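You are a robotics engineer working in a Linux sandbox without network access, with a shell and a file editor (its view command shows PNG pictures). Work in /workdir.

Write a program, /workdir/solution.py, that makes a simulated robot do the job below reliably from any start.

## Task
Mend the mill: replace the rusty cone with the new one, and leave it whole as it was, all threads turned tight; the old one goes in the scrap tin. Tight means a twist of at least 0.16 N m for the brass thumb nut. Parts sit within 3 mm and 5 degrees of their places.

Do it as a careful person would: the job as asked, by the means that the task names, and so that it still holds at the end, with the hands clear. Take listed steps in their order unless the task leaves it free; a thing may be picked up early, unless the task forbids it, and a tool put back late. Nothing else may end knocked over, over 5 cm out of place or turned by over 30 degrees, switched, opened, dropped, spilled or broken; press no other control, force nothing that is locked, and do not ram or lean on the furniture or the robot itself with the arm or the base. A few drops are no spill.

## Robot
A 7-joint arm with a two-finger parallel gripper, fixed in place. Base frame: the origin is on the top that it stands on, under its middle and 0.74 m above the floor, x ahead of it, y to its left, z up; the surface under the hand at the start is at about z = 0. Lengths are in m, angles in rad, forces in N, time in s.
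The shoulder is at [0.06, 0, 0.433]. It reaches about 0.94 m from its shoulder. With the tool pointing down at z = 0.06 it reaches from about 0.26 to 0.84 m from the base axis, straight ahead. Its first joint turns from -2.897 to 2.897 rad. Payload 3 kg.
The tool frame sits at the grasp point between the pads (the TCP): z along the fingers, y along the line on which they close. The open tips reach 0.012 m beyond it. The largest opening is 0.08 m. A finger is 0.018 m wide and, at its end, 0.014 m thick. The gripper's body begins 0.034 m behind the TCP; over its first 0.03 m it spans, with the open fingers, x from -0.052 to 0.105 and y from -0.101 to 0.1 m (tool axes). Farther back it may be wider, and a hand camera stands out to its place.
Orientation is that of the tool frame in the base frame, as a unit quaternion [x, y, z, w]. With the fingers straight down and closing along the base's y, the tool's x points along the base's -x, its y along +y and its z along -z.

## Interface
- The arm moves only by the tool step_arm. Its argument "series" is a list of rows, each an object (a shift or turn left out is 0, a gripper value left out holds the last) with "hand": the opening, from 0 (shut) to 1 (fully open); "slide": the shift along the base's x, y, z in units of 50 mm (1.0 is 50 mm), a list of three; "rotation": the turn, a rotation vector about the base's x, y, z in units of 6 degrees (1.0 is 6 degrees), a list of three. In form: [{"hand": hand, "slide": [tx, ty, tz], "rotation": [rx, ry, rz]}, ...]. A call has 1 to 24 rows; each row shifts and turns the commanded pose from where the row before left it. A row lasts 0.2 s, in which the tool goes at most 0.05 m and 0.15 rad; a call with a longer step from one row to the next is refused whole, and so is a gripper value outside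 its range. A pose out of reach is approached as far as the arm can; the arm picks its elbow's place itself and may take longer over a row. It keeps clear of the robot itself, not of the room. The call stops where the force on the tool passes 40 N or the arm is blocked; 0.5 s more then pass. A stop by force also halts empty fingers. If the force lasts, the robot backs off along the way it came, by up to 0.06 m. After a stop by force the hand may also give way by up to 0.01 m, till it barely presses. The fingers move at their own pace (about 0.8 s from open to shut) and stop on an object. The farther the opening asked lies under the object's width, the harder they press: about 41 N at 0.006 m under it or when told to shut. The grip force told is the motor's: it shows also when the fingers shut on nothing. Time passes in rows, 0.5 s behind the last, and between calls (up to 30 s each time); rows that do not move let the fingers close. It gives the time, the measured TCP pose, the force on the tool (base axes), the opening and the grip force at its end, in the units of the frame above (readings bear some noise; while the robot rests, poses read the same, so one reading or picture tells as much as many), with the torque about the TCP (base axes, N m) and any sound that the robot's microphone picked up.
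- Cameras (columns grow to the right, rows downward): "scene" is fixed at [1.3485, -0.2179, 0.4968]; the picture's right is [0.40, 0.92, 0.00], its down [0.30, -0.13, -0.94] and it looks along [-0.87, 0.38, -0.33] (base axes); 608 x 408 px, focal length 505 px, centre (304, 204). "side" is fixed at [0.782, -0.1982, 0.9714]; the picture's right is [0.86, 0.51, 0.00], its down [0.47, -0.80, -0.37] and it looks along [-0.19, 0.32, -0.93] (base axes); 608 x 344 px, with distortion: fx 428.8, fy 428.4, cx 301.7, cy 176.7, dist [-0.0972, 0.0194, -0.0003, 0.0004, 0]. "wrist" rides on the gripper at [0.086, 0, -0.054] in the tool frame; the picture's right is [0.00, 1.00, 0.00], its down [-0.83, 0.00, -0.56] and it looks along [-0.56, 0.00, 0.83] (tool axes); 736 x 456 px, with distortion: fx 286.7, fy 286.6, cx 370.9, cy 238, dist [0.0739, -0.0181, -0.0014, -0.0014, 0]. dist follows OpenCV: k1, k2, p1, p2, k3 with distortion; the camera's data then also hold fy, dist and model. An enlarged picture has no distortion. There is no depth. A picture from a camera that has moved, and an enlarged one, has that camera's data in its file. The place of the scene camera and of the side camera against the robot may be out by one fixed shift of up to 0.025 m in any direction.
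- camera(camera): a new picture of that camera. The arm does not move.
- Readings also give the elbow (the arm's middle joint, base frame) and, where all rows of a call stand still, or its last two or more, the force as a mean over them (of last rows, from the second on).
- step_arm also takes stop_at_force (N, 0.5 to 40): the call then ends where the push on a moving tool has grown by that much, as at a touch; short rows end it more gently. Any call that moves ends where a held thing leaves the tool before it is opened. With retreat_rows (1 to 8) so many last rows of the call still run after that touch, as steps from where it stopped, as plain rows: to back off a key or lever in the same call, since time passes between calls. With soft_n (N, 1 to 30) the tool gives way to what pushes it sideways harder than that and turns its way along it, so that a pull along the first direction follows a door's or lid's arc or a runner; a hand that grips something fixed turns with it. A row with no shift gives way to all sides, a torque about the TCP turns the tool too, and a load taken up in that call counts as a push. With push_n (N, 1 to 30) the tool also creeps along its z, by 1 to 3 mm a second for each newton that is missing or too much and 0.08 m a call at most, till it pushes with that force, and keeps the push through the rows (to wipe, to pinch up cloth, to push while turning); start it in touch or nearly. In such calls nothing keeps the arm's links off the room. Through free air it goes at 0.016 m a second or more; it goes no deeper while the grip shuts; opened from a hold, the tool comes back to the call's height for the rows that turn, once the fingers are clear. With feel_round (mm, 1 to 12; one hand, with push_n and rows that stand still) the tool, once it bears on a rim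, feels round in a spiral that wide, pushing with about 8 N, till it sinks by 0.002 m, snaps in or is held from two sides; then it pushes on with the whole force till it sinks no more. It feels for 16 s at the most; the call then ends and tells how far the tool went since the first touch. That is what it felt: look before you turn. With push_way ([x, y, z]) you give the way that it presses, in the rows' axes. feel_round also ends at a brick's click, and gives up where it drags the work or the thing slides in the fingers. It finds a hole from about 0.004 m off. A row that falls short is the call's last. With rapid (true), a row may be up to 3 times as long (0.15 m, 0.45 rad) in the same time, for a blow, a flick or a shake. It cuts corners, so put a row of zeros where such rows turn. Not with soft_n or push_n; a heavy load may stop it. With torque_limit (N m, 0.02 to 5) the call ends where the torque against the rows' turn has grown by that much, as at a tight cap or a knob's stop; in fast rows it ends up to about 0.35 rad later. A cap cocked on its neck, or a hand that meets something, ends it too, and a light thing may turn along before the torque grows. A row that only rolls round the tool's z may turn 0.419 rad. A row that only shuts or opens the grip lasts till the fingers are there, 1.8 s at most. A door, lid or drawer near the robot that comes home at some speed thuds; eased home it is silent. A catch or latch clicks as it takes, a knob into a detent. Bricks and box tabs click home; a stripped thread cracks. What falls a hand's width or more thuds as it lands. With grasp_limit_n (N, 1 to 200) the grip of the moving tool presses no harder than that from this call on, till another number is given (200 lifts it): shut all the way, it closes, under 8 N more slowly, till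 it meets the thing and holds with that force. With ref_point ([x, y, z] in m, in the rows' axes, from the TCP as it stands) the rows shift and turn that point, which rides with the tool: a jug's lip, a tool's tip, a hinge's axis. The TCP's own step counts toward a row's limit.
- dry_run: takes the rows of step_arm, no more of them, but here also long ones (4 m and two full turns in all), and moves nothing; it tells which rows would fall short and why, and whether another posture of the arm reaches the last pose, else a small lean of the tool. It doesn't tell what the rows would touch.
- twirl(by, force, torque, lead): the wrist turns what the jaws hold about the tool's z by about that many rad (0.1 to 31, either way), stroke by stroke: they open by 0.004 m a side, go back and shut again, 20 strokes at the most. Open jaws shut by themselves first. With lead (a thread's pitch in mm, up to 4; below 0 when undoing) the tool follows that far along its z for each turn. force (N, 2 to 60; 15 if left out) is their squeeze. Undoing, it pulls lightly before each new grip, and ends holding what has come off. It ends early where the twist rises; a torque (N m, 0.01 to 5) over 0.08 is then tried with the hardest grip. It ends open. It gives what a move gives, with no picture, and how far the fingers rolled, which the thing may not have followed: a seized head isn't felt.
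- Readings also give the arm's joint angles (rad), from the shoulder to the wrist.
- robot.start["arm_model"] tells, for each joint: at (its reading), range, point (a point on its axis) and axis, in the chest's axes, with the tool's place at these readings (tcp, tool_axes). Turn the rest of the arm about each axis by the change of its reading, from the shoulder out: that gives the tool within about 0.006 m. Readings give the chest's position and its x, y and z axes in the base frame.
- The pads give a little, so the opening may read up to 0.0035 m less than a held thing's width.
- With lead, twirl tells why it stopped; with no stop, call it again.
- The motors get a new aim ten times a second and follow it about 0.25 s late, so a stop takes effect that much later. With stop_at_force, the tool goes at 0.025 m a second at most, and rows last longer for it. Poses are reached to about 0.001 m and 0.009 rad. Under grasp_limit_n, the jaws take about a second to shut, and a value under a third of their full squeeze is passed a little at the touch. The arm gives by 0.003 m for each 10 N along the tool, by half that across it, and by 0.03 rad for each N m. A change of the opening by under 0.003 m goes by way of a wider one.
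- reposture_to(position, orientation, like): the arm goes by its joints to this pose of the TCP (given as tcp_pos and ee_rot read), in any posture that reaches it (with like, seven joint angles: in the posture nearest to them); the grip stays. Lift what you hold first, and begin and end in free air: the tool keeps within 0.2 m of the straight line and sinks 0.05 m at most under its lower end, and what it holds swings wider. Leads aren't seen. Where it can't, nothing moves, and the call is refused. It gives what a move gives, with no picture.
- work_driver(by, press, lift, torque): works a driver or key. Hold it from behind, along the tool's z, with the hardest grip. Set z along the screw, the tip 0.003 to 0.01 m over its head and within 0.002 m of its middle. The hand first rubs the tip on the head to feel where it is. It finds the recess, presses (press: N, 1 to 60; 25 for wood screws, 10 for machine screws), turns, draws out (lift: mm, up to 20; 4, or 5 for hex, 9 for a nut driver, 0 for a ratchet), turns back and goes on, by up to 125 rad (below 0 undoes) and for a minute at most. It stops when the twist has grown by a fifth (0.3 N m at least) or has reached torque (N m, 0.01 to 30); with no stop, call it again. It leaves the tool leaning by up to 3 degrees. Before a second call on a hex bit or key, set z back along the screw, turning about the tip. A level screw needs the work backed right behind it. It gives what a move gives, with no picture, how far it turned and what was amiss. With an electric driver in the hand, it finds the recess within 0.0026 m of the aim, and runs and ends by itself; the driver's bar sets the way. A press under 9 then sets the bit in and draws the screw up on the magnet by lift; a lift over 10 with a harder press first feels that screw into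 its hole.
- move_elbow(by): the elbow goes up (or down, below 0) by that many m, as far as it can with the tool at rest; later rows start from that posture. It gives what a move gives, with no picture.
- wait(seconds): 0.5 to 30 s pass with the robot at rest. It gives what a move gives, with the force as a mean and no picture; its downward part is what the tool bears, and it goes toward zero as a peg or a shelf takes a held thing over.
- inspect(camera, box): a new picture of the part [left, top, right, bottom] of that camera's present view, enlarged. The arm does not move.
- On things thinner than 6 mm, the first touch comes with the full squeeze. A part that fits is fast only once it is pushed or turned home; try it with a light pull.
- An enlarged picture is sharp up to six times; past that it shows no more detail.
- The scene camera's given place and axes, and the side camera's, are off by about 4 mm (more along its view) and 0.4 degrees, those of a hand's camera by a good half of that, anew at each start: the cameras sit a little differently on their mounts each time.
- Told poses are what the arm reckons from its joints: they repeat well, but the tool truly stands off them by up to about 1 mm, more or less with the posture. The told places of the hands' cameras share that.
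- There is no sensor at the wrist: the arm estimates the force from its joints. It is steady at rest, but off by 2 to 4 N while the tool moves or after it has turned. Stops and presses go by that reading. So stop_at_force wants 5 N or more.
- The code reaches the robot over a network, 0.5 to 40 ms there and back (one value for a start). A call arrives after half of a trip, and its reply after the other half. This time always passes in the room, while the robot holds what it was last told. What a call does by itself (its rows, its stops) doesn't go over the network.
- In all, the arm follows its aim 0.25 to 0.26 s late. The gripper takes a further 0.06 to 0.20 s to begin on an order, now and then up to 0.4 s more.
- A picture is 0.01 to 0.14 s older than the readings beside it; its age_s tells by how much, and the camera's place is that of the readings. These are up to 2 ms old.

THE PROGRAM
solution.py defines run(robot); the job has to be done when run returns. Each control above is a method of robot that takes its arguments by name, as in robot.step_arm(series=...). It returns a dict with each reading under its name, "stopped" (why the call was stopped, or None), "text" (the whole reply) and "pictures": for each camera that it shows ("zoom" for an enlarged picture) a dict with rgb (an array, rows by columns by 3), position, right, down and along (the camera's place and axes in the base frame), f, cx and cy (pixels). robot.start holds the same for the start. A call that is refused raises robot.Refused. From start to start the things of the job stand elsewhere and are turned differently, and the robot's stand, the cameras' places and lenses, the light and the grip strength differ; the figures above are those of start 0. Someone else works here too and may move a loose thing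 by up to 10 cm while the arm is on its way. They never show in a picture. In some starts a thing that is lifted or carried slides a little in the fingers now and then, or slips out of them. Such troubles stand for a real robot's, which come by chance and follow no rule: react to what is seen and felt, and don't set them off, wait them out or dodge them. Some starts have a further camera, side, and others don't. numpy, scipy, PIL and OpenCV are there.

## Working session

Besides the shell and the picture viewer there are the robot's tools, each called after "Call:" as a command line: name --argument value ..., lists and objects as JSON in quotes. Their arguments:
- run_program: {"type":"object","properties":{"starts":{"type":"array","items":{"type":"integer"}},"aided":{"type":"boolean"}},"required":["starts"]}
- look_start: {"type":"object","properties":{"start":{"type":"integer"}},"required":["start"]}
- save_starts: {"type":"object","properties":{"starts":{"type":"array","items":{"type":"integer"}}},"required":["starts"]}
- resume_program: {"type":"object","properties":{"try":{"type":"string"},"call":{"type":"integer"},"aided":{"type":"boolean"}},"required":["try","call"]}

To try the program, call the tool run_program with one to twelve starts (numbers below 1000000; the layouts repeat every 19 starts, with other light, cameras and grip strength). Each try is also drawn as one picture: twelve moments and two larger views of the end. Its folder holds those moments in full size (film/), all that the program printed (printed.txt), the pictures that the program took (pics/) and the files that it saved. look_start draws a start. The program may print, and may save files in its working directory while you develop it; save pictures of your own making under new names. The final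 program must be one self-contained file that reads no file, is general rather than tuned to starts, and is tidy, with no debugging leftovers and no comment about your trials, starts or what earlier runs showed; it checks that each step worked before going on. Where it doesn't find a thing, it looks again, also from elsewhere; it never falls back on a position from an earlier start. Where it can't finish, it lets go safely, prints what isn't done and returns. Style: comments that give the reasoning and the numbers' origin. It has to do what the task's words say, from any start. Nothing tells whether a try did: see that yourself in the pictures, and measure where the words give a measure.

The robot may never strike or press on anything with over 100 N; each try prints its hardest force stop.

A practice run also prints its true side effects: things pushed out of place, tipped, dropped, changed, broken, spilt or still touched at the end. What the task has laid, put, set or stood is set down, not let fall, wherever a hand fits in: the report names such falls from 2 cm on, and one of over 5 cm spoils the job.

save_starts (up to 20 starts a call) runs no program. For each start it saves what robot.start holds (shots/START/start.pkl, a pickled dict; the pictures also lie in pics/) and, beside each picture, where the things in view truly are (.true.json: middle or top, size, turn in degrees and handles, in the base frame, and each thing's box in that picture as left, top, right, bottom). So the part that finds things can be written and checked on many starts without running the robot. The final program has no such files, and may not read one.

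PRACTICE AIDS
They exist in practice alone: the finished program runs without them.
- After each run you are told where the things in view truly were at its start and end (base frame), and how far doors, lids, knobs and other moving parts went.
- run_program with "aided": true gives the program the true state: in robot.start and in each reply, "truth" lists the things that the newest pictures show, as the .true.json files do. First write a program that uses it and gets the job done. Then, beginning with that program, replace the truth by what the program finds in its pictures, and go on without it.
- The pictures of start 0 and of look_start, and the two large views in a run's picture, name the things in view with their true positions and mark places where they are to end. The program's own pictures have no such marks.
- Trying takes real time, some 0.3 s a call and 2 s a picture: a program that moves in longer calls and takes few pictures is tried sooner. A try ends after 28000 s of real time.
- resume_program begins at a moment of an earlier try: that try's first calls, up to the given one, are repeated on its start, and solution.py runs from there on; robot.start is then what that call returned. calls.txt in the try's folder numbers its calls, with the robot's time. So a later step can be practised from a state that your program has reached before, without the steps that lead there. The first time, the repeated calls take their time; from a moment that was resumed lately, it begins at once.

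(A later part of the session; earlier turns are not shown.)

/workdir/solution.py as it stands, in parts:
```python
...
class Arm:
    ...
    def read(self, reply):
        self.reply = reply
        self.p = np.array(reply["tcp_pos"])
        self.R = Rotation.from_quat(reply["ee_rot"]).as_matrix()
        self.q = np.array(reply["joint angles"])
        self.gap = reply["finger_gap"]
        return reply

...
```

```bash
cd /workdir && python3 - <<'E'
import ast,builtins,symtable
src=open('solution.py').read()
top=symtable.symtable(src,'solution.py','exec')
defined={s.get_name() for s in top.get_symbols() if s.is_assigned() or s.is_imported() or s.is_namespace()}|set(dir(builtins))
def walk(t):
    for s in t.get_symbols():
        if s.is_global() and s.is_referenced() and s.get_name() not in defined: print('undefined',t.get_name(),s.get_name())
    for c in t.get_children(): walk(c)
walk(top)
print('checked')
for n in ast.parse(src).body:
    if isinstance(n,ast.Assign):
        for c in ast.walk(n):
            if isinstance(c,ast.comprehension): print(n.lineno, ast.unparse(c.target))
E
```

```text
checked
668 angle
707 x
707 y
914 y
914 z
```

Call:
run_program --starts '[4201,4202,4203,4204,4205,4206,4207,4208,4209,4210,4211,4212]'

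```text
start 4201: the program ran to its end; ended at 667 s after 382 calls; force stops 0; side effects: none; picture: runs/056_start4201/film.png
truly, at the start (base frame, m): new cone middle [0.648, 0.04, 0.045], turned 80.0 degrees; brass hopper middle [0.5, 0.12, 0.117], turned 0.0 degrees; hopper lid middle [0.5, 0.12, 0.146], turned 0.0 degrees; mill crank middle [0.535, 0.12, 0.176], turned 0.0 degrees; brass thumb nut middle [0.5, 0.12, 0.182], turned 0.0 degrees; scrap top [0.711, 0.179, 0.004], turned 83.0 degrees
truly, at the end (base frame, m): new cone middle [0.5, 0.12, 0.128], turned 90.0 degrees; brass hopper middle [0.5, 0.119, 0.117], turned 2.0 degrees; hopper lid middle [0.5, 0.12, 0.146], turned 0.0 degrees; mill crank middle [0.535, 0.12, 0.176], turned 0.0 degrees; brass thumb nut middle [0.5, 0.12, 0.182], turned -179.0 degrees; rusty cone middle [0.71, 0.178, 0.049], turned -179.0 degrees; scrap top [0.711, 0.179, 0.004], turned 83.0 degrees; scrap tin middle [0.711, 0.179, 0.015], turned 83.0 degrees; poppy mill leaflet middle [0.496, 0.46, 0.133], turned -1.0 degrees
The mill is mended, its nut is tight, and the rusty cone is in the tin.

start 4202: the program ran to its end; ended at 670 s after 369 calls; force stops 0; side effects: none; picture: runs/056_start4202/film.png
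truly, at the start (base frame, m): new cone middle [0.415, 0.364, 0.045], turned -175.0 degrees; brass hopper middle [0.304, 0.403, 0.117], turned 45.0 degrees; hopper lid middle [0.304, 0.403, 0.146], turned 45.0 degrees; mill crank middle [0.329, 0.428, 0.176], turned 45.0 degrees; brass thumb nut middle [0.304, 0.403, 0.182], turned 45.0 degrees; scrap top [0.607, 0.516, 0.004], turned 21.0 degrees; poppy mill leaflet middle [0.055, 0.497, 0.133], turned 47.0 degrees
truly, at the end (base frame, m): new cone middle [0.304, 0.403, 0.128], turned -135.0 degrees; brass hopper middle [0.304, 0.402, 0.117], turned 46.0 degrees; hopper lid middle [0.304, 0.403, 0.146], turned 45.0 degrees; mill crank middle [0.329, 0.428, 0.176], turned 45.0 degrees; brass thumb nut middle [0.304, 0.403, 0.182], turned -134.0 degrees; rusty cone middle [0.605, 0.515, 0.049], turned -151.0 degrees; scrap top [0.607, 0.516, 0.004], turned 21.0 degrees; poppy mill leaflet middle [0.055, 0.497, 0.133], turned 47.0 degrees
The mill is mended, its nut is tight, and the rusty cone is in the tin.

start 4203: the program ran to its end; ended at 744 s after 434 calls; force stops 0; side effects: none; picture: runs/056_start4203/film.png
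truly, at the start (base frame, m): new cone middle [0.759, 0.1, 0.045], turned -29.0 degrees; brass hopper middle [0.55, 0.12, 0.117], turned 0.0 degrees; hopper lid middle [0.55, 0.12, 0.146], turned 0.0 degrees; mill crank middle [0.585, 0.12, 0.176], turned 0.0 degrees; brass thumb nut middle [0.55, 0.12, 0.182], turned 0.0 degrees; scrap top [0.804, -0.015, 0.004], turned -9.0 degrees; poppy mill leaflet middle [0.525, 0.379, 0.133], turned -13.0 degrees
truly, at the end (base frame, m): new cone middle [0.55, 0.12, 0.128], turned 0.0 degrees; brass hopper middle [0.55, 0.119, 0.117], turned 3.0 degrees; hopper lid middle [0.549, 0.12, 0.146], turned -1.0 degrees; mill crank middle [0.585, 0.12, 0.176], turned 0.0 degrees; brass thumb nut middle [0.55, 0.12, 0.182], turned -179.0 degrees; rusty cone middle [0.801, -0.016, 0.049], turned 165.0 degrees; scrap top [0.804, -0.015, 0.004], turned -9.0 degrees; poppy mill leaflet middle [0.525, 0.379, 0.133], turned -13.0 degrees; scrap tin middle [0.804, -0.015, 0.015], turned -9.0 degrees
looking for the tin
looking for the lid
The mill is mended, its nut is tight, and the rusty cone is in the tin.

start 4204: the program ran to its end; ended at 874 s after 422 calls; force stops 0; side effects: none; picture: runs/056_start4204/film.png
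truly, at the start (base frame, m): new cone middle [0.319, 0.415, 0.045], turned -80.0 degrees; brass hopper middle [0.198, 0.368, 0.117], turned 45.0 degrees; hopper lid middle [0.198, 0.368, 0.146], turned 45.0 degrees; mill crank middle [0.223, 0.393, 0.176], turned 45.0 degrees; brass thumb nut middle [0.198, 0.368, 0.182], turned 45.0 degrees; scrap top [0.399, 0.552, 0.004], turned -55.0 degrees; poppy mill leaflet middle [-0.061, 0.467, 0.133], turned 38.0 degrees
truly, at the end (base frame, m): new cone middle [0.371, 0.475, 0.013], turned -55.0 degrees; brass hopper middle [0.273, 0.217, 0.024], turned 45.0 degrees; hopper lid middle [0.319, 0.652, 0.012], turned 44.0 degrees; mill crank middle [0.447, 0.421, 0.019], turned 44.0 degrees; brass thumb nut middle [0.379, 0.293, 0.008], turned 26.0 degrees; rusty cone middle [0.401, 0.552, 0.049], turned -138.0 degrees; scrap top [0.402, 0.556, 0.004], turned -55.0 degrees
the crank slipped out of the fingers
looking for the crank
the new cone slipped out of the fingers
looking for the new cone
looking for the new cone
Stopped: the new cone was not found in a pose in which it can be taken. Not done: fitting the new cone, the hopper, the lid and the crank; screwing the nut on; tightening the nut.

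start 4205: the program ran to its end; ended at 682 s after 386 calls; force stops 0; side effects: none; picture: runs/056_start4205/film.png
truly, at the start (base frame, m): new cone middle [-0.01, -0.521, 0.045], turned -85.0 degrees; brass hopper middle [0.12, -0.35, 0.117], turned -90.0 degrees; hopper lid middle [0.12, -0.35, 0.146], turned -90.0 degrees; mill crank middle [0.12, -0.385, 0.176], turned -90.0 degrees; brass thumb nut middle [0.12, -0.35, 0.182], turned -90.0 degrees; scrap top [0.168, -0.705, 0.004], turned -59.0 degrees; poppy mill leaflet middle [0.466, -0.438, 0.133], turned -92.0 degrees
truly, at the end (base frame, m): new cone middle [0.12, -0.35, 0.128], turned -179.0 degrees; brass hopper middle [0.12, -0.35, 0.117], turned -87.0 degrees; hopper lid middle [0.12, -0.35, 0.146], turned -90.0 degrees; mill crank middle [0.12, -0.385, 0.176], turned -89.0 degrees; brass thumb nut middle [0.12, -0.35, 0.182], turned -29.0 degrees; rusty cone middle [0.166, -0.705, 0.049], turned -138.0 degrees; scrap top [0.168, -0.705, 0.004], turned -59.0 degrees; poppy mill leaflet middle [0.466, -0.438, 0.133], turned -92.0 degrees
The mill is mended, its nut is tight, and the rusty cone is in the tin.

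start 4206: the program ran to its end; ended at 697 s after 379 calls; force stops 0; side effects: none; picture: runs/056_start4206/film.png
truly, at the start (base frame, m): new cone middle [0.155, 0.497, 0.045], turned -72.0 degrees; brass hopper middle [0.233, 0.403, 0.117], turned 45.0 degrees; hopper lid middle [0.233, 0.403, 0.146], turned 45.0 degrees; mill crank middle [0.258, 0.428, 0.176], turned 45.0 degrees; brass thumb nut middle [0.233, 0.403, 0.182], turned 45.0 degrees; scrap top [0.367, 0.623, 0.004], turned 176.0 degrees
truly, at the end (base frame, m): new cone middle [0.233, 0.403, 0.128], turned -45.0 degrees; brass hopper middle [0.233, 0.403, 0.117], turned 49.0 degrees; hopper lid middle [0.233, 0.403, 0.146], turned 45.0 degrees; mill crank middle [0.258, 0.428, 0.176], turned 45.0 degrees; brass thumb nut middle [0.233, 0.403, 0.182], turned -135.0 degrees; rusty cone middle [0.364, 0.622, 0.049], turned -131.0 degrees; scrap top [0.367, 0.623, 0.004], turned 176.0 degrees; poppy mill leaflet middle [0.064, 0.68, 0.133], turned 48.0 degrees; scrap tin middle [0.367, 0.623, 0.015], turned 176.0 degrees
The mill is mended, its nut is tight, and the rusty cone is in the tin.

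start 4207: the program ran to its end; ended at 677 s after 390 calls; force stops 0; side effects: none; picture: runs/056_start4207/film.png
truly, at the start (base frame, m): new cone middle [0.606, -0.322, 0.045], turned 109.0 degrees; brass hopper middle [0.403, -0.233, 0.117], turned -45.0 degrees; hopper lid middle [0.403, -0.233, 0.146], turned -45.0 degrees; mill crank middle [0.428, -0.258, 0.176], turned -45.0 degrees; brass thumb nut middle [0.403, -0.233, 0.182], turned -45.0 degrees; scrap top [0.616, -0.498, 0.004], turned -23.0 degrees; poppy mill leaflet middle [0.594, -0.103, 0.133], turned -43.0 degrees
truly, at the end (base frame, m): new cone middle [0.403, -0.234, 0.128], turned 45.0 degrees; brass hopper middle [0.403, -0.233, 0.117], turned -44.0 degrees; hopper lid middle [0.403, -0.233, 0.146], turned -45.0 degrees; mill crank middle [0.428, -0.258, 0.176], turned -45.0 degrees; brass thumb nut middle [0.403, -0.233, 0.182], turned 14.0 degrees; rusty cone middle [0.599, -0.481, 0.049], turned 124.0 degrees; scrap top [0.616, -0.498, 0.004], turned -23.0 degrees; poppy mill leaflet middle [0.594, -0.103, 0.133], turned -43.0 degrees
The mill is mended, its nut is tight, and the rusty cone is in the tin.

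start 4208: the program ran to its end; ended at 665 s after 382 calls; force stops 0; side effects: none; picture: runs/056_start4208/film.png
truly, at the start (base frame, m): new cone middle [0.689, 0.083, 0.045], turned 46.0 degrees; brass hopper middle [0.55, 0.12, 0.117], turned 0.0 degrees; hopper lid middle [0.55, 0.12, 0.146], turned 0.0 degrees; mill crank middle [0.585, 0.12, 0.176], turned 0.0 degrees; brass thumb nut middle [0.55, 0.12, 0.182], turned 0.0 degrees; scrap top [0.835, 0.056, 0.004], turned -71.0 degrees
truly, at the end (base frame, m): new cone middle [0.55, 0.12, 0.128], turned 0.0 degrees; brass hopper middle [0.55, 0.12, 0.117], turned 0.0 degrees; hopper lid middle [0.55, 0.12, 0.146], turned 0.0 degrees; mill crank middle [0.585, 0.12, 0.176], turned 0.0 degrees; brass thumb nut middle [0.55, 0.12, 0.182], turned -179.0 degrees; rusty cone middle [0.809, 0.054, 0.049], turned 170.0 degrees; scrap top [0.835, 0.056, 0.004], turned -71.0 degrees; poppy mill leaflet middle [0.55, 0.369, 0.133], turned -14.0 degrees
The mill is mended, its nut is tight, and the rusty cone is in the tin.

start 4209: the program ran to its end; ended at 732 s after 419 calls; force stops 0; side effects: none; picture: runs/056_start4209/film.png
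truly, at the start (base frame, m): new cone middle [0.431, -0.2, 0.045], turned -54.0 degrees; brass hopper middle [0.332, -0.233, 0.117], turned -45.0 degrees; hopper lid middle [0.332, -0.233, 0.146], turned -45.0 degrees; mill crank middle [0.357, -0.258, 0.176], turned -45.0 degrees; brass thumb nut middle [0.332, -0.233, 0.182], turned -45.0 degrees; scrap top [0.47, -0.395, 0.004], turned 133.0 degrees
truly, at the end (base frame, m): new cone middle [0.332, -0.233, 0.128], turned -136.0 degrees; brass hopper middle [0.332, -0.233, 0.117], turned -44.0 degrees; hopper lid middle [0.333, -0.233, 0.146], turned -45.0 degrees; mill crank middle [0.357, -0.258, 0.176], turned -45.0 degrees; brass thumb nut middle [0.332, -0.233, 0.182], turned 13.0 degrees; rusty cone middle [0.47, -0.392, 0.049], turned 122.0 degrees; scrap top [0.47, -0.395, 0.004], turned 133.0 degrees; poppy mill leaflet middle [0.594, -0.127, 0.133], turned -53.0 degrees; scrap tin middle [0.47, -0.395, 0.015], turned 133.0 degrees
looking for the crank
The mill is mended, its nut is tight, and the rusty cone is in the tin.

start 4210: the program ran to its end; ended at 697 s after 389 calls; force stops 0; side effects: none; picture: runs/056_start4210/film.png
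truly, at the start (base frame, m): new cone middle [0.432, 0.011, 0.045], turned -58.0 degrees; brass hopper middle [0.45, 0.12, 0.117], turned 0.0 degrees; hopper lid middle [0.45, 0.12, 0.146], turned 0.0 degrees; mill crank middle [0.485, 0.12, 0.176], turned 0.0 degrees; brass thumb nut middle [0.45, 0.12, 0.182], turned 0.0 degrees; scrap top [0.698, 0.007, 0.004], turned -39.0 degrees
truly, at the end (base frame, m): new cone middle [0.45, 0.12, 0.128], turned -89.0 degrees; brass hopper middle [0.449, 0.119, 0.117], turned 1.0 degrees; hopper lid middle [0.45, 0.12, 0.146], turned 0.0 degrees; mill crank middle [0.485, 0.121, 0.176], turned 0.0 degrees; brass thumb nut middle [0.45, 0.12, 0.182], turned -180.0 degrees; rusty cone middle [0.697, 0.006, 0.049], turned 136.0 degrees; scrap top [0.698, 0.007, 0.004], turned -39.0 degrees; poppy mill leaflet middle [0.431, 0.338, 0.133], turned -12.0 degrees; scrap tin middle [0.698, 0.007, 0.015], turned -39.0 degrees
The mill is mended, its nut is tight, and the rusty cone is in the tin.

start 4211: the program ran to its end; ended at 502 s after 261 calls; force stops 0; side effects: pm lid on the floor; picture: runs/056_start4211/film.png
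truly, at the start (base frame, m): new cone middle [0.498, 0.441, 0.045], turned -77.0 degrees; brass hopper middle [0.445, 0.262, 0.117], turned 45.0 degrees; hopper lid middle [0.445, 0.262, 0.146], turned 45.0 degrees; mill crank middle [0.47, 0.286, 0.176], turned 45.0 degrees; brass thumb nut middle [0.445, 0.262, 0.182], turned 45.0 degrees; scrap top [0.651, 0.377, 0.004], turned 155.0 degrees; poppy mill leaflet middle [0.288, 0.483, 0.133], turned 52.0 degrees
truly, at the end (base frame, m): new cone middle [0.498, 0.441, 0.045], turned -77.0 degrees; brass hopper middle [0.445, 0.262, 0.117], turned 45.0 degrees; hopper lid middle [0.653, 0.014, -0.728], turned -38.0 degrees; mill crank middle [0.666, 0.226, 0.019], turned 46.0 degrees; brass thumb nut middle [0.52, 0.112, 0.008], turned 23.0 degrees; rusty cone middle [0.445, 0.262, 0.128], turned 45.0 degrees; scrap top [0.651, 0.377, 0.004], turned 155.0 degrees; scrap tin middle [0.651, 0.377, 0.015], turned 155.0 degrees
the lid slipped out of the fingers
looking for the lid
Stopped: the lid was not found in a pose in which it can be taken. Not done: taking off the nut, the crank, the lid and the hopper; putting the rusty cone in the tin; fitting the new cone, the hopper, the lid and the crank; screwing the nut on; tightening the nut.

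start 4212: the program ran to its end; ended at 772 s after 440 calls; force stops 0; side effects: none; picture: runs/056_start4212/film.png
truly, at the start (base frame, m): new cone middle [0.347, 0.303, 0.045], turned 107.0 degrees; brass hopper middle [0.198, 0.368, 0.117], turned 45.0 degrees; hopper lid middle [0.198, 0.368, 0.146], turned 45.0 degrees; mill crank middle [0.223, 0.393, 0.176], turned 45.0 degrees; brass thumb nut middle [0.198, 0.368, 0.182], turned 45.0 degrees; scrap top [0.334, 0.502, 0.004], turned 45.0 degrees; poppy mill leaflet middle [0.11, 0.568, 0.133], turned 38.0 degrees
truly, at the end (base frame, m): new cone middle [0.198, 0.368, 0.128], turned 135.0 degrees; brass hopper middle [0.198, 0.367, 0.117], turned 53.0 degrees; hopper lid middle [0.198, 0.368, 0.146], turned 45.0 degrees; mill crank middle [0.223, 0.393, 0.176], turned 45.0 degrees; brass thumb nut middle [0.198, 0.368, 0.182], turned -139.0 degrees; rusty cone middle [0.322, 0.478, 0.049], turned -178.0 degrees; scrap top [0.334, 0.502, 0.004], turned 45.0 degrees; poppy mill leaflet middle [0.11, 0.568, 0.133], turned 38.0 degrees; scrap tin middle [0.334, 0.502, 0.015], turned 45.0 degrees
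looking for the hopper
The mill is mended, its nut is tight, and the rusty cone is in the tin.
```

View /workdir/runs/056_start4204/film.png

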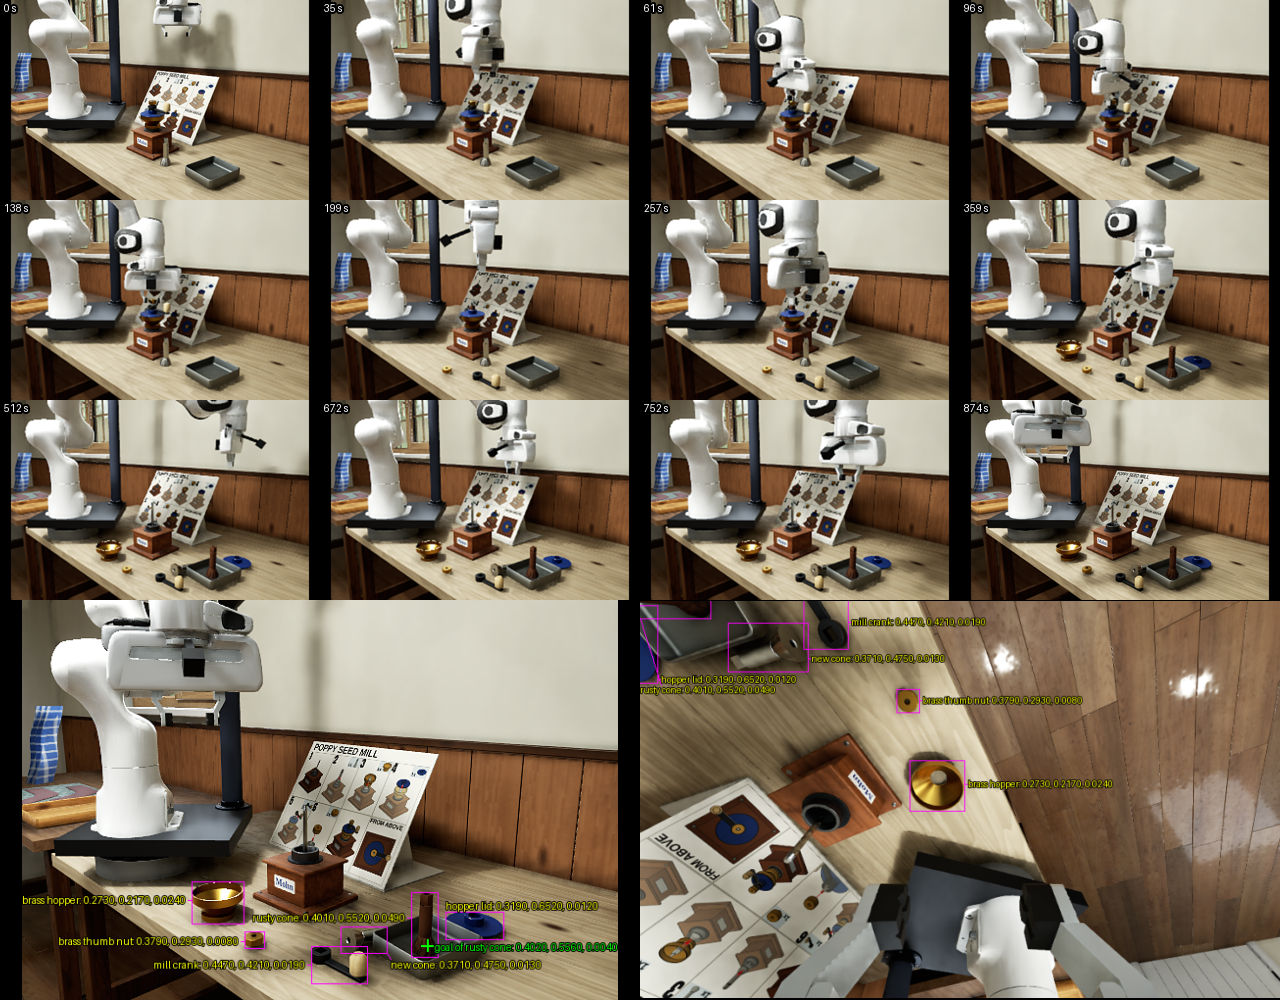

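View /workdir/runs/056_start4211/film.png

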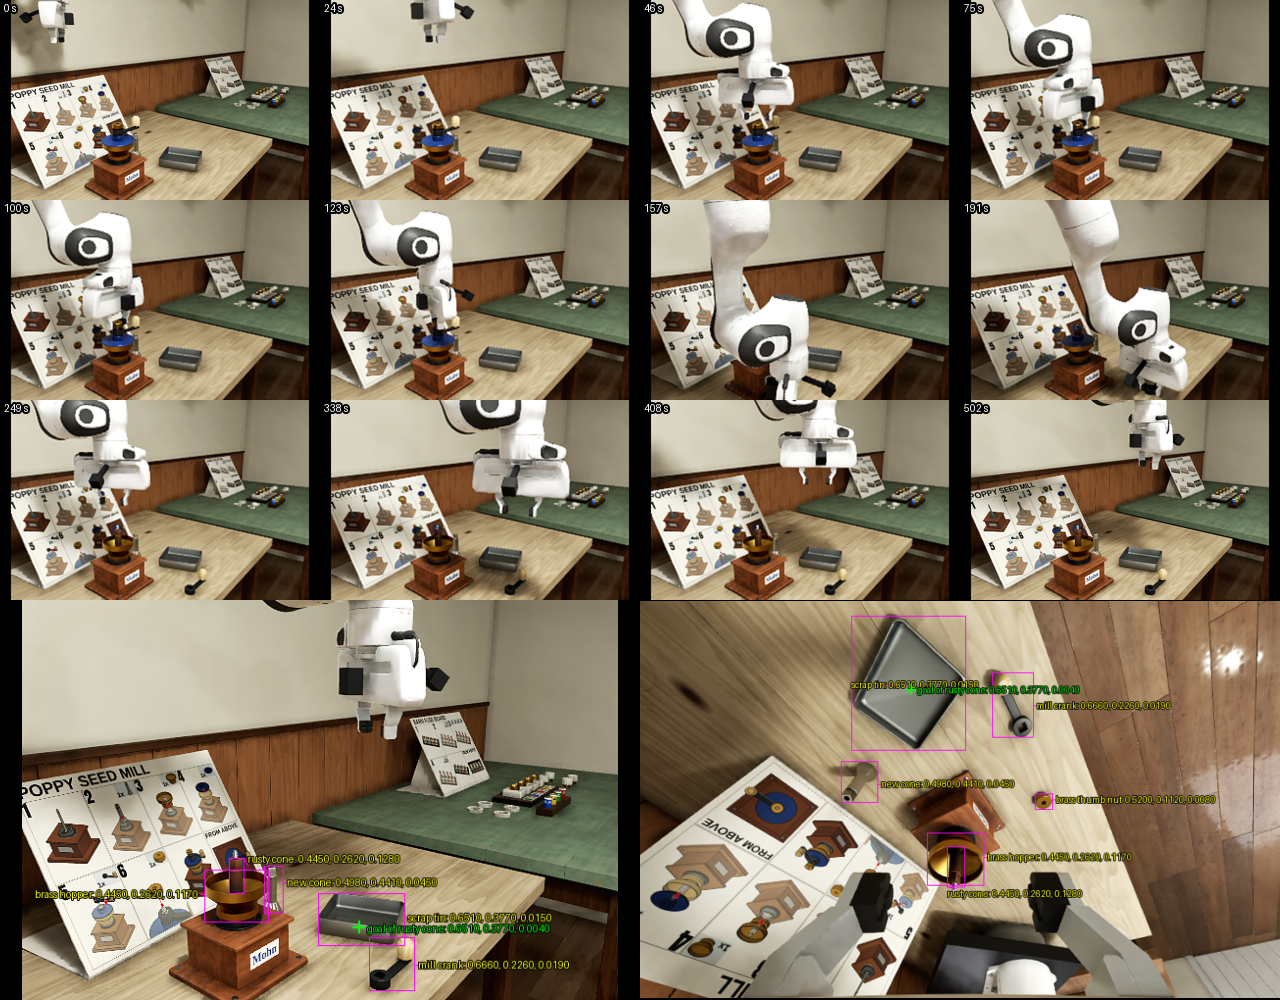

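```bash
cd /workdir && cp solution.py bak/final2.py && cp -r src bak/src9 && ls dev && cat dev/dbg.py dev/rec.py dev/tail.py | head -120; tail -n +228 runs/056_start4211/calls.txt | cut -c1-170 | head -5; wc -l runs/056_start42{04,11}/calls.txt
```

```text
base.py
dbg.py
e1.py
e10.py
e11.py
e12.py
e13.py
e14.py
e15.py
e16.py
e17.py
e18.py
e19.py
e2.py
e20.py
e21.py
e22.py
e23.py
e24.py
e25.py
e26.py
e27.py
e28.py
e3.py
e4.py
e5.py
e6.py
e7.py
e8.py
e9.py
geo.py
off.py
p.py
rec.py
sum.py
tail.py


import pickle, time, traceback
np.set_printoptions(precision=4, suppress=True, linewidth=170)
_log = open('log.txt', 'w')
def log(*a):
    print(*a, file=_log, flush=True)
TRUTH = {}
def note(reply):
    for t in reply.get('truth', []): TRUTH[t['name']] = t
def tr(arm, *names):
    for t in arm.reply.get('truth', []):
        if any(n in t['name'] for n in names): log('   TRUE', t['name'], t.get('centre'), t['yaw'], t.get('tilt'), t.get('foot_top_z'))
def tru(arm, name):
    return TRUTH.get(name)
def st(arm, tag=''):
    r = arm.reply
    log('%-10s' % tag, arm.p, 'yaw %.1f' % np.degrees(arm.yaw), 'F', r['ft_force'], 'gap', r['finger_gap'], 'q', np.round(arm.q, 1), 't', r['clock'], (r['stopped'] or '')[:60])
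_old_read = Arm.read
_seen = {}
def _read(self, reply):
    _old_read(self, reply); note(reply)
    if reply.get('stopped') and 'changed by' not in reply['stopped'] and 'torque' not in reply['stopped'] and 'it sank' not in reply['stopped']:
        log('   STOP', reply['stopped'][:150], '| tcp', self.p, 't', reply['clock'], 'gap', self.gap, 'in', ' '.join(f.name for f in traceback.extract_stack()[-8:-1]))
    h = str(getattr(self.holding, 'name', self.holding))
    for t in reply.get('truth', []):
        if 'centre' not in t and 'top' not in t: continue
        c = np.array(t.get('centre', t.get('top'))); n = t['name']; yaw = t['yaw']; tilt = t.get('tilt', 0)
        held = bool(self.holding) and n.endswith(h)
        if held:
            c = self.R.T @ (c - self.p); yaw = np.degrees(wrap(deg(yaw) - np.arctan2(-self.R[0, 1], self.R[1, 1])))
        old = _seen.get(n)
        if old is None or old[0] != held:
            _seen[n] = (held, c, yaw, tilt)
            if old is not None: log('   #', n, 'HELD' if held else 'free', np.round(c, 4), 'yaw %.0f tilt %s' % (yaw, tilt), 't', reply['clock'])
        elif np.linalg.norm(c - old[1]) > 0.0022 or (abs(wrap(deg(yaw - old[2]))) > deg(4) and 'nut' not in n) or abs(tilt - old[3]) > 3:
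            log('   #', n, 'SLID' if held else 'MOVED', np.round(c, 4), 'by', np.round(c - old[1], 4), 'yaw %.0f tilt %s' % (yaw, tilt), 't', reply['clock'], 'tcp', self.p, 'gap', self.gap)
            _seen[n] = (held, c, yaw, tilt)
    return reply
Arm.read = _read


# records every check / slide with the truth
REC = []
NAMES = {'nut': 'brass thumb nut', 'crank': 'mill crank', 'lid': 'hopper lid', 'hopper': 'brass hopper', 'rusty cone': 'rusty cone', 'new cone': 'new cone', 'tin': 'scrap'}
_develop = Eyes.develop
def _dev(self, data):
    self.last = data; return _develop(self, data)
Eyes.develop = _dev
class _R:
    def __init__(self, r): self.r = r; self.n = 0
    def __getattr__(self, k):
        v = getattr(self.r, k)
        if k in ('camera', 'inspect'):
            def f(**kw):
                r = v(**kw); note(r); self.n += 1; return r
            return f
        return v
def _rec(self, kind, part, **kw):
    d = dict(self.last); d['rgb'] = cv2.imencode('.png', np.asarray(d['rgb']))[1]
    REC.append(dict(kind=kind, name=part.name, data=d, p=self.arm.p, R=self.arm.R, gap=self.arm.gap, error=self.error, offset=self.offset, truth=TRUTH.get(NAMES[part.name]), all=dict(TRUTH), **kw))
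    pickle.dump(REC, open('rec.pkl', 'wb'))
def true_foot(part):
    t = TRUTH.get(NAMES[part.name])
    if t is None: return None, None
    c = np.array(t.get('centre', t.get('top')), float); y = deg(t['yaw'])
    if part.name == 'crank': c = c - 0.035 * heading(y)
    return c, y
_check = Eyes.check
def _chk(self, part, span):
    foot, yaw = part.foot, part.yaw
    ok = _check(self, part, span); f, y, share = part.foot, part.yaw, self.share
    _rec(self, 'check', part, foot=foot, yaw=yaw, span=span, out=(f, y, share))
    c, ty = true_foot(part)
    if c is None:
        log('  check', part.name, 'moved', np.round((f - foot)[:2] * 1e3, 1), 'share %.2f' % share); return ok
    e = (f - c)[:2]; ey = np.degrees(wrap(y - ty, 2 * np.pi / part.turns)) if part.turns else 0
    log('  check', part.name, 'moved', np.round((f - foot)[:2] * 1e3, 1), 'err', np.round(e * 1e3, 1), 'yaw err %.1f share %.2f' % (ey, share))
    return ok
Eyes.check = _chk
def _wrap(name):
    f = getattr(Job, name)
    def g(self, *a, **k):
        r = f(self, *a, **k)
        log(name, *[getattr(v, 'name', '') for v in a], '->', [f[0][:2] for f in r] if isinstance(r, list) else r, 't', self.arm.reply['clock'], 'real %.0f' % (time.time() - _T0)); return r
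    setattr(Job, name, g)
_T0 = time.time()
for _n in 'find_mill calibrate survey standing pick rescue shove parking_place set_down tin_place mount unscrew screw_on'.split(): _wrap(_n)
_run0 = run
def run(robot):
    note(robot.start); _run0(_R(robot))
CHEAT = False
_survey = Job.survey
def _sv(self):
    _survey(self); pickle.dump(dict(table=self.table.__dict__, mill=self.mill, yaw=self.mill_yaw, parts=[(p.foot, p.yaw) for p in self.parts]), open('survey.pkl', 'wb'))
Job.survey = _sv

LOC = []
_locate = locate
def locate(pictures, shape, centre, reach, sink):
    t0 = time.time(); r = _locate(pictures, shape, centre, reach, sink)
    name = [k for k, v in globals().items() if v is shape][0]
    LOC.append(dict(shape=name, centre=centre, reach=reach, out=r, truth=dict(TRUTH), pics=[dict(png=cv2.imencode('.png', np.nan_to_num(p.rgb).astype(np.uint8))[1], mask=np.packbits(np.isnan(p.rgb[..., 0])), **{k: getattr(p, k) for k in ('position', 'axes', 'focal', 'centre', 'dist', 'size')}) for p in pictures]))
    pickle.dump(LOC, open('loc.pkl', 'wb')); log('   locate', name, reach, [round(x[0], 2) for x in r[:3]], 'in %.1f s' % (time.time() - t0)); return r


_run = run
def run(robot):
    t0 = time.time()
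    try:
        _run(robot)
    except Exception:
        log(traceback.format_exc()); print('CRASH', traceback.format_exc().strip().split('\n')[-1])
    log('real', time.time() - t0)
228 420.9 s inspect
229 433.8 s step_arm
230 434.5 s step_arm
231 436.5 s reposture_to
232 437.2 s step_arm
  422 runs/056_start4204/calls.txt
  261 runs/056_start4211/calls.txt
  683 total
```

```bash
cd /workdir && cat dev/e28.py | head -70; echo ------; sed -n 160,185p runs/056_start4211/calls.txt | awk '{printf "%s:%s:%s ", $1,$2,$4}'; echo; sed -n 255,422p runs/056_start4204/calls.txt | awk '{printf "%s:%d:%s ", $1,$2,substr($4,1,3)}'; echo; sed -n 145,292p solution.py
```

```text
def _run0(robot):
    j = Job(robot); a = j.arm; robot.camera(camera='wrist'); t = TRUTH['brass thumb nut']
    j.mill = at(t['centre'], 0); j.mill_yaw = deg(TRUTH['mill crank']['yaw'])
    a.fingers(0.045); a.move(at(j.mill, 0.23)); a.raise_elbow()
    j.grip_nut(0.174, ROLLS[2] + 0.9, HARDEST); out = []
    for i in range(34):
        a.roll(0.012 if i < 22 else 0.05); r = a.read(robot.wait(seconds=0.5))
        out.append(r['wrist_torque'][2])
    print('torque z while undoing', np.round(out, 2).tolist(), 'peak over free running %.2f' % np.abs(np.array(out) - np.median(out[-6:])).max())
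------
160:261.5:step_arm 161:270.5:step_arm 162:272.4:step_arm 163:273.5:step_arm 164:275.2:step_arm 165:275.2:inspect 166:277.6:step_arm 167:277.6:inspect 168:279.9:step_arm 169:279.9:inspect 170:281.5:reposture_to 171:282.2:step_arm 172:294.1:step_arm 173:298.2:step_arm 174:298.9:step_arm 175:300.4:step_arm 176:300.4:inspect 177:302.8:step_arm 178:302.8:inspect 179:305.1:step_arm 180:305.1:inspect 181:317.7:step_arm 182:318.8:step_arm 183:319.5:step_arm 184:321.2:step_arm 185:321.2:inspect 
255:474:ins 256:484:ste 257:490:ste 258:491:ste 259:491:ins 260:493:ste 261:493:ins 262:498:ste 263:498:ins 264:505:ste 265:505:ste 266:507:ste 267:507:ins 268:509:ste 269:509:ins 270:512:ste 271:512:ins 272:514:rep 273:514:ste 274:525:ste 275:529:ste 276:530:ste 277:532:ste 278:532:ins 279:534:ste 280:534:ins 281:536:ste 282:536:ins 283:542:ste 284:544:ste 285:544:ins 286:548:ste 287:548:ins 288:553:ste 289:553:ins 290:557:ste 291:563:ste 292:566:ste 293:566:ins 294:571:ste 295:571:ins 296:575:ste 297:575:ins 298:583:ste 299:584:ste 300:586:ste 301:586:ins 302:588:ste 303:588:ins 304:590:ste 305:590:ins 306:592:rep 307:592:ste 308:603:ste 309:606:ste 310:607:ste 311:608:ste 312:608:ins 313:611:ste 314:611:ins 315:613:ste 316:613:ins 317:618:ste 318:624:ste 319:625:ste 320:626:ste 321:629:ste 322:630:ste 323:631:ste 324:633:ste 325:638:ste 326:643:ste 327:643:ins 328:646:ste 329:646:ins 330:651:ste 331:653:ste 332:655:rep 333:656:ste 334:656:ins 335:666:ste 336:672:ste 337:677:ste 338:677:ins 339:681:ste 340:681:ins 341:686:ste 342:688:rep 343:689:ste 344:689:ins 345:696:ste 346:696:ste 347:698:ste 348:698:ins 349:701:ste 350:701:ins 351:703:ste 352:703:ins 353:714:ste 354:717:ste 355:718:ste 356:720:ste 357:720:ins 358:722:ste 359:722:ins 360:724:ste 361:724:ins 362:731:ste 363:736:ste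 364:736:ins 365:737:ste 366:737:ins 367:742:ste 368:742:ins 369:746:ste 370:752:ste 371:755:ste 372:755:ins 373:760:ste 374:760:ins 375:765:ste 376:765:ins 377:779:ste 378:780:ste 379:782:ste 380:782:ins 381:784:ste 382:784:ins 383:787:ste 384:787:ins 385:789:rep 386:789:ste 387:796:ste 388:798:ste 389:798:ins 390:802:ste 391:802:ins 392:807:ste 393:807:ins 394:811:ste 395:816:ste 396:819:ste 397:819:ins 398:822:ste 399:822:ins 400:827:ste 401:827:ins 402:834:ste 403:835:ste 404:836:ste 405:836:ins 406:839:ste 407:839:ins 408:841:ste 409:841:ins 410:852:ste 411:857:ste 412:857:ste 413:859:ste 414:859:ins 415:861:ste 416:861:ins 417:864:ste 418:864:ins 419:865:rep 420:866:ste 421:872:ste 422:873:ste 
class Arm:
    """Moves to absolute poses. The robot takes shifts of its commanded pose, so that is tracked here."""

    def __init__(self, robot):
        self.robot, self.kin = robot, Kinematics(robot.start)
        self.holding, self.least_gap = None, 0.0
        self.read(robot.start)
        self.sync()

    def read(self, reply):
        self.reply = reply
        self.p = np.array(reply["tcp_pos"])
        self.R = Rotation.from_quat(reply["ee_rot"]).as_matrix()
        self.q = np.array(reply["joint angles"])
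        self.gap = reply["finger_gap"]
        return reply

    def sync(self):
        """Take the measured pose for the commanded one, as the robot does after a stop."""
        self.aim, self.aim_R = self.p.copy(), self.R
        guess = self.q[0] + self.q[2] * np.cos(self.q[1]) - self.q[6]
        self.yaw = guess + wrap(np.arctan2(-self.R[0, 1], self.R[1, 1]) - guess)
        self.lean = np.arctan2(self.R[2, 0], -self.R[2, 2])

    def send(self, poses, **options):
        """Run through the poses (place, axes), a row each. True if the last one was reached."""
        rows = []
        for p, R in poses:      # a row's units are 50 mm and 6 degrees, and a call takes 24 rows
            rows.append({"slide": ((p - self.aim) / 0.05).tolist(),
                         "rotation": (turn_of(R @ self.aim_R.T) / deg(6)).tolist()})
            self.aim, self.aim_R = p, R
        stopped = False
        for first in range(0, len(rows), 24):
            reply = self.read(self.robot.step_arm(series=rows[first:first + 24], **options))
            stopped = bool(reply["stopped"]) or "out of reach" in reply["text"]
            if stopped:
                break
        # Poses are reached to about 1 mm and 0.009 rad; four times that is a miss.
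        off = np.linalg.norm(self.p - self.aim) > 0.004 or np.linalg.norm(turn_of(self.R @ self.aim_R.T)) > 0.04
        if stopped or off:
            self.sync()
        self.check_hold()
        return not (stopped or off)

    def take(self, part):
        """The fingers hold the part now, and have lost it once they close to less than `least_gap`.

        A part may slide to a thinner place and still be held: a cone's square reads 13 mm, the edge of the hopper's
        rim 1 mm. The bare spindle, which the fingers can shut on when a part has slid out, reads 7 mm.
        """
        self.holding, self.least_gap = part, 0.01 if self.gap > 0.01 else 0.0005

    def check_hold(self):
        if self.holding and (self.gap < self.least_gap or "left the tool" in (self.reply["stopped"] or "")):
            part, self.holding = self.holding, None
            raise Dropped("the %s slipped out of the fingers" % part.name)

    def line(self, p, yaw=None, lean=None, speed=0.15, eased=True, **options):
        """One straight move; eased moves start and end gently. True if it arrived."""
        p = np.array(p, float)
        start, end = np.r_[self.aim, self.yaw, self.lean], np.r_[p, self.yaw, self.lean]
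        end[3:] = [old if new is None else new for old, new in zip(end[3:], (yaw, lean))]
        way, askew = end - start, turn_of(self.aim_R @ hand_axes(*start[3:]).T)     # a stop can leave the hand askew
        # A row lasts 0.2 s and may turn 0.15 rad; an eased move peaks at pi / 2 of its mean pace.
        angle = np.linalg.norm(way[3:]) + np.linalg.norm(askew)
        rows = max(np.linalg.norm(way[:3]) / min(0.2 * speed, 0.03), angle / 0.085, 1)
        share = np.linspace(0, 1, int(np.ceil(rows)) + 1)[1:]
        if eased:
            share = (1 - np.cos(np.pi * share)) / 2
        steps = start + share[:, None] * way
        self.yaw, self.lean = end[3:]
        poses = [(step[:3], turn((1 - done) * askew) @ hand_axes(*step[3:])) for done, step in zip(share, steps)]
        return self.send(poses, **options)

    def move(self, p, yaw=None, lean=None, speed=0.15):
        """A straight move through free air, which has to arrive."""
        yaw, lean = self.yaw if yaw is None else yaw, self.lean if lean is None else lean
        for _ in range(3):
            if self.line(p, yaw, lean, speed):
                return
            if any(words in (self.reply["stopped"] or "") for words in ("force", "on something")):
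                raise Blocked("the arm met something on its way")
            if self.p[2] > 0.24:        # a new posture may sink the tool by 0.05 m, and the mill is 0.19 m tall
                self.raise_elbow(0.0)
        raise Blocked("the arm cannot reach %s" % np.round(p, 3))

    def raise_elbow(self, slack=0.5):
        """The elbow wanders as the hand travels. Bring it back up once a joint is `slack` off its proper angle."""
        q = self.kin.posture(self.aim, self.yaw, self.lean)
        if q is None or np.abs(q - self.q).max() <= slack:
            return
        yaw, lean, aim = self.yaw, self.lean, self.aim
        orientation = Rotation.from_matrix(hand_axes(yaw, lean)).as_quat()
        try:
            self.read(self.robot.reposture_to(position=aim.tolist(), orientation=orientation.tolist(), like=q.tolist()))
        except self.robot.Refused:
            return
        self.sync()
        self.check_hold()
        self.line(aim, yaw, lean)

    def settle(self, p, tolerance=0.0005):
        """Friction leaves the TCP up to 1 mm off its aim; nudge it till it is near enough."""
        p = np.array(p, float)
        for _ in range(4):
            error = p - self.p
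            if np.linalg.norm(error[:2]) < tolerance and abs(error[2]) < 0.0008:
                break
            self.aim = p - 0.6 * error
            self.send([(p, self.aim_R)])

    def touch(self, z, force=5.0, speed=0.005):
        """Down to z or to a touch; True at a touch. At 5 mm/s the 0.25 s lag of a stop costs about 1 mm.

        The force is estimated with an error of 2 to 4 N, which can stop the hand in free air.
        So a touch counts only once it repeats at the same height.
        """
        last = np.inf
        for _ in range(5):
            if self.line(at(self.aim, z), speed=speed, eased=False, stop_at_force=force):
                return False
            if self.p[2] > last - 0.0006:
                break
            last, speed = self.p[2], min(speed, 0.008)
        return True

    def feel_round(self, push):
        """Press straight down with `push` N and let the robot feel for the hole within 4 mm."""
        self.read(self.robot.step_arm(series=[{}] * 3, push_n=push, push_way=[0, 0, -1], feel_round=4))
        self.sync()
        self.check_hold()

    def roll(self, angle, rise=0.0, pace=0.4, **options):
        """Turn the upright hand about its own axis, in rows of `pace` rad (0.419 are allowed)."""
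        share = np.linspace(0, 1, int(np.ceil(abs(angle) / pace)) + 1)[1:]
        poses = [(self.aim + UP * rise * s, turn(UP * angle * s) @ self.aim_R) for s in share]
        self.yaw += angle
        return self.send(poses, **options)

    def fingers(self, gap, squeeze=HARDEST):
        """Open or shut the fingers towards that gap; gives the gap at which they stopped."""
        self.holding = None
        self.read(self.robot.step_arm(series=[{"hand": float(np.clip(gap / 0.08, 0, 1))}], grasp_limit_n=squeeze))
        return self.gap


# ---------------------------------------------------------------------------------------------
# Pictures
```

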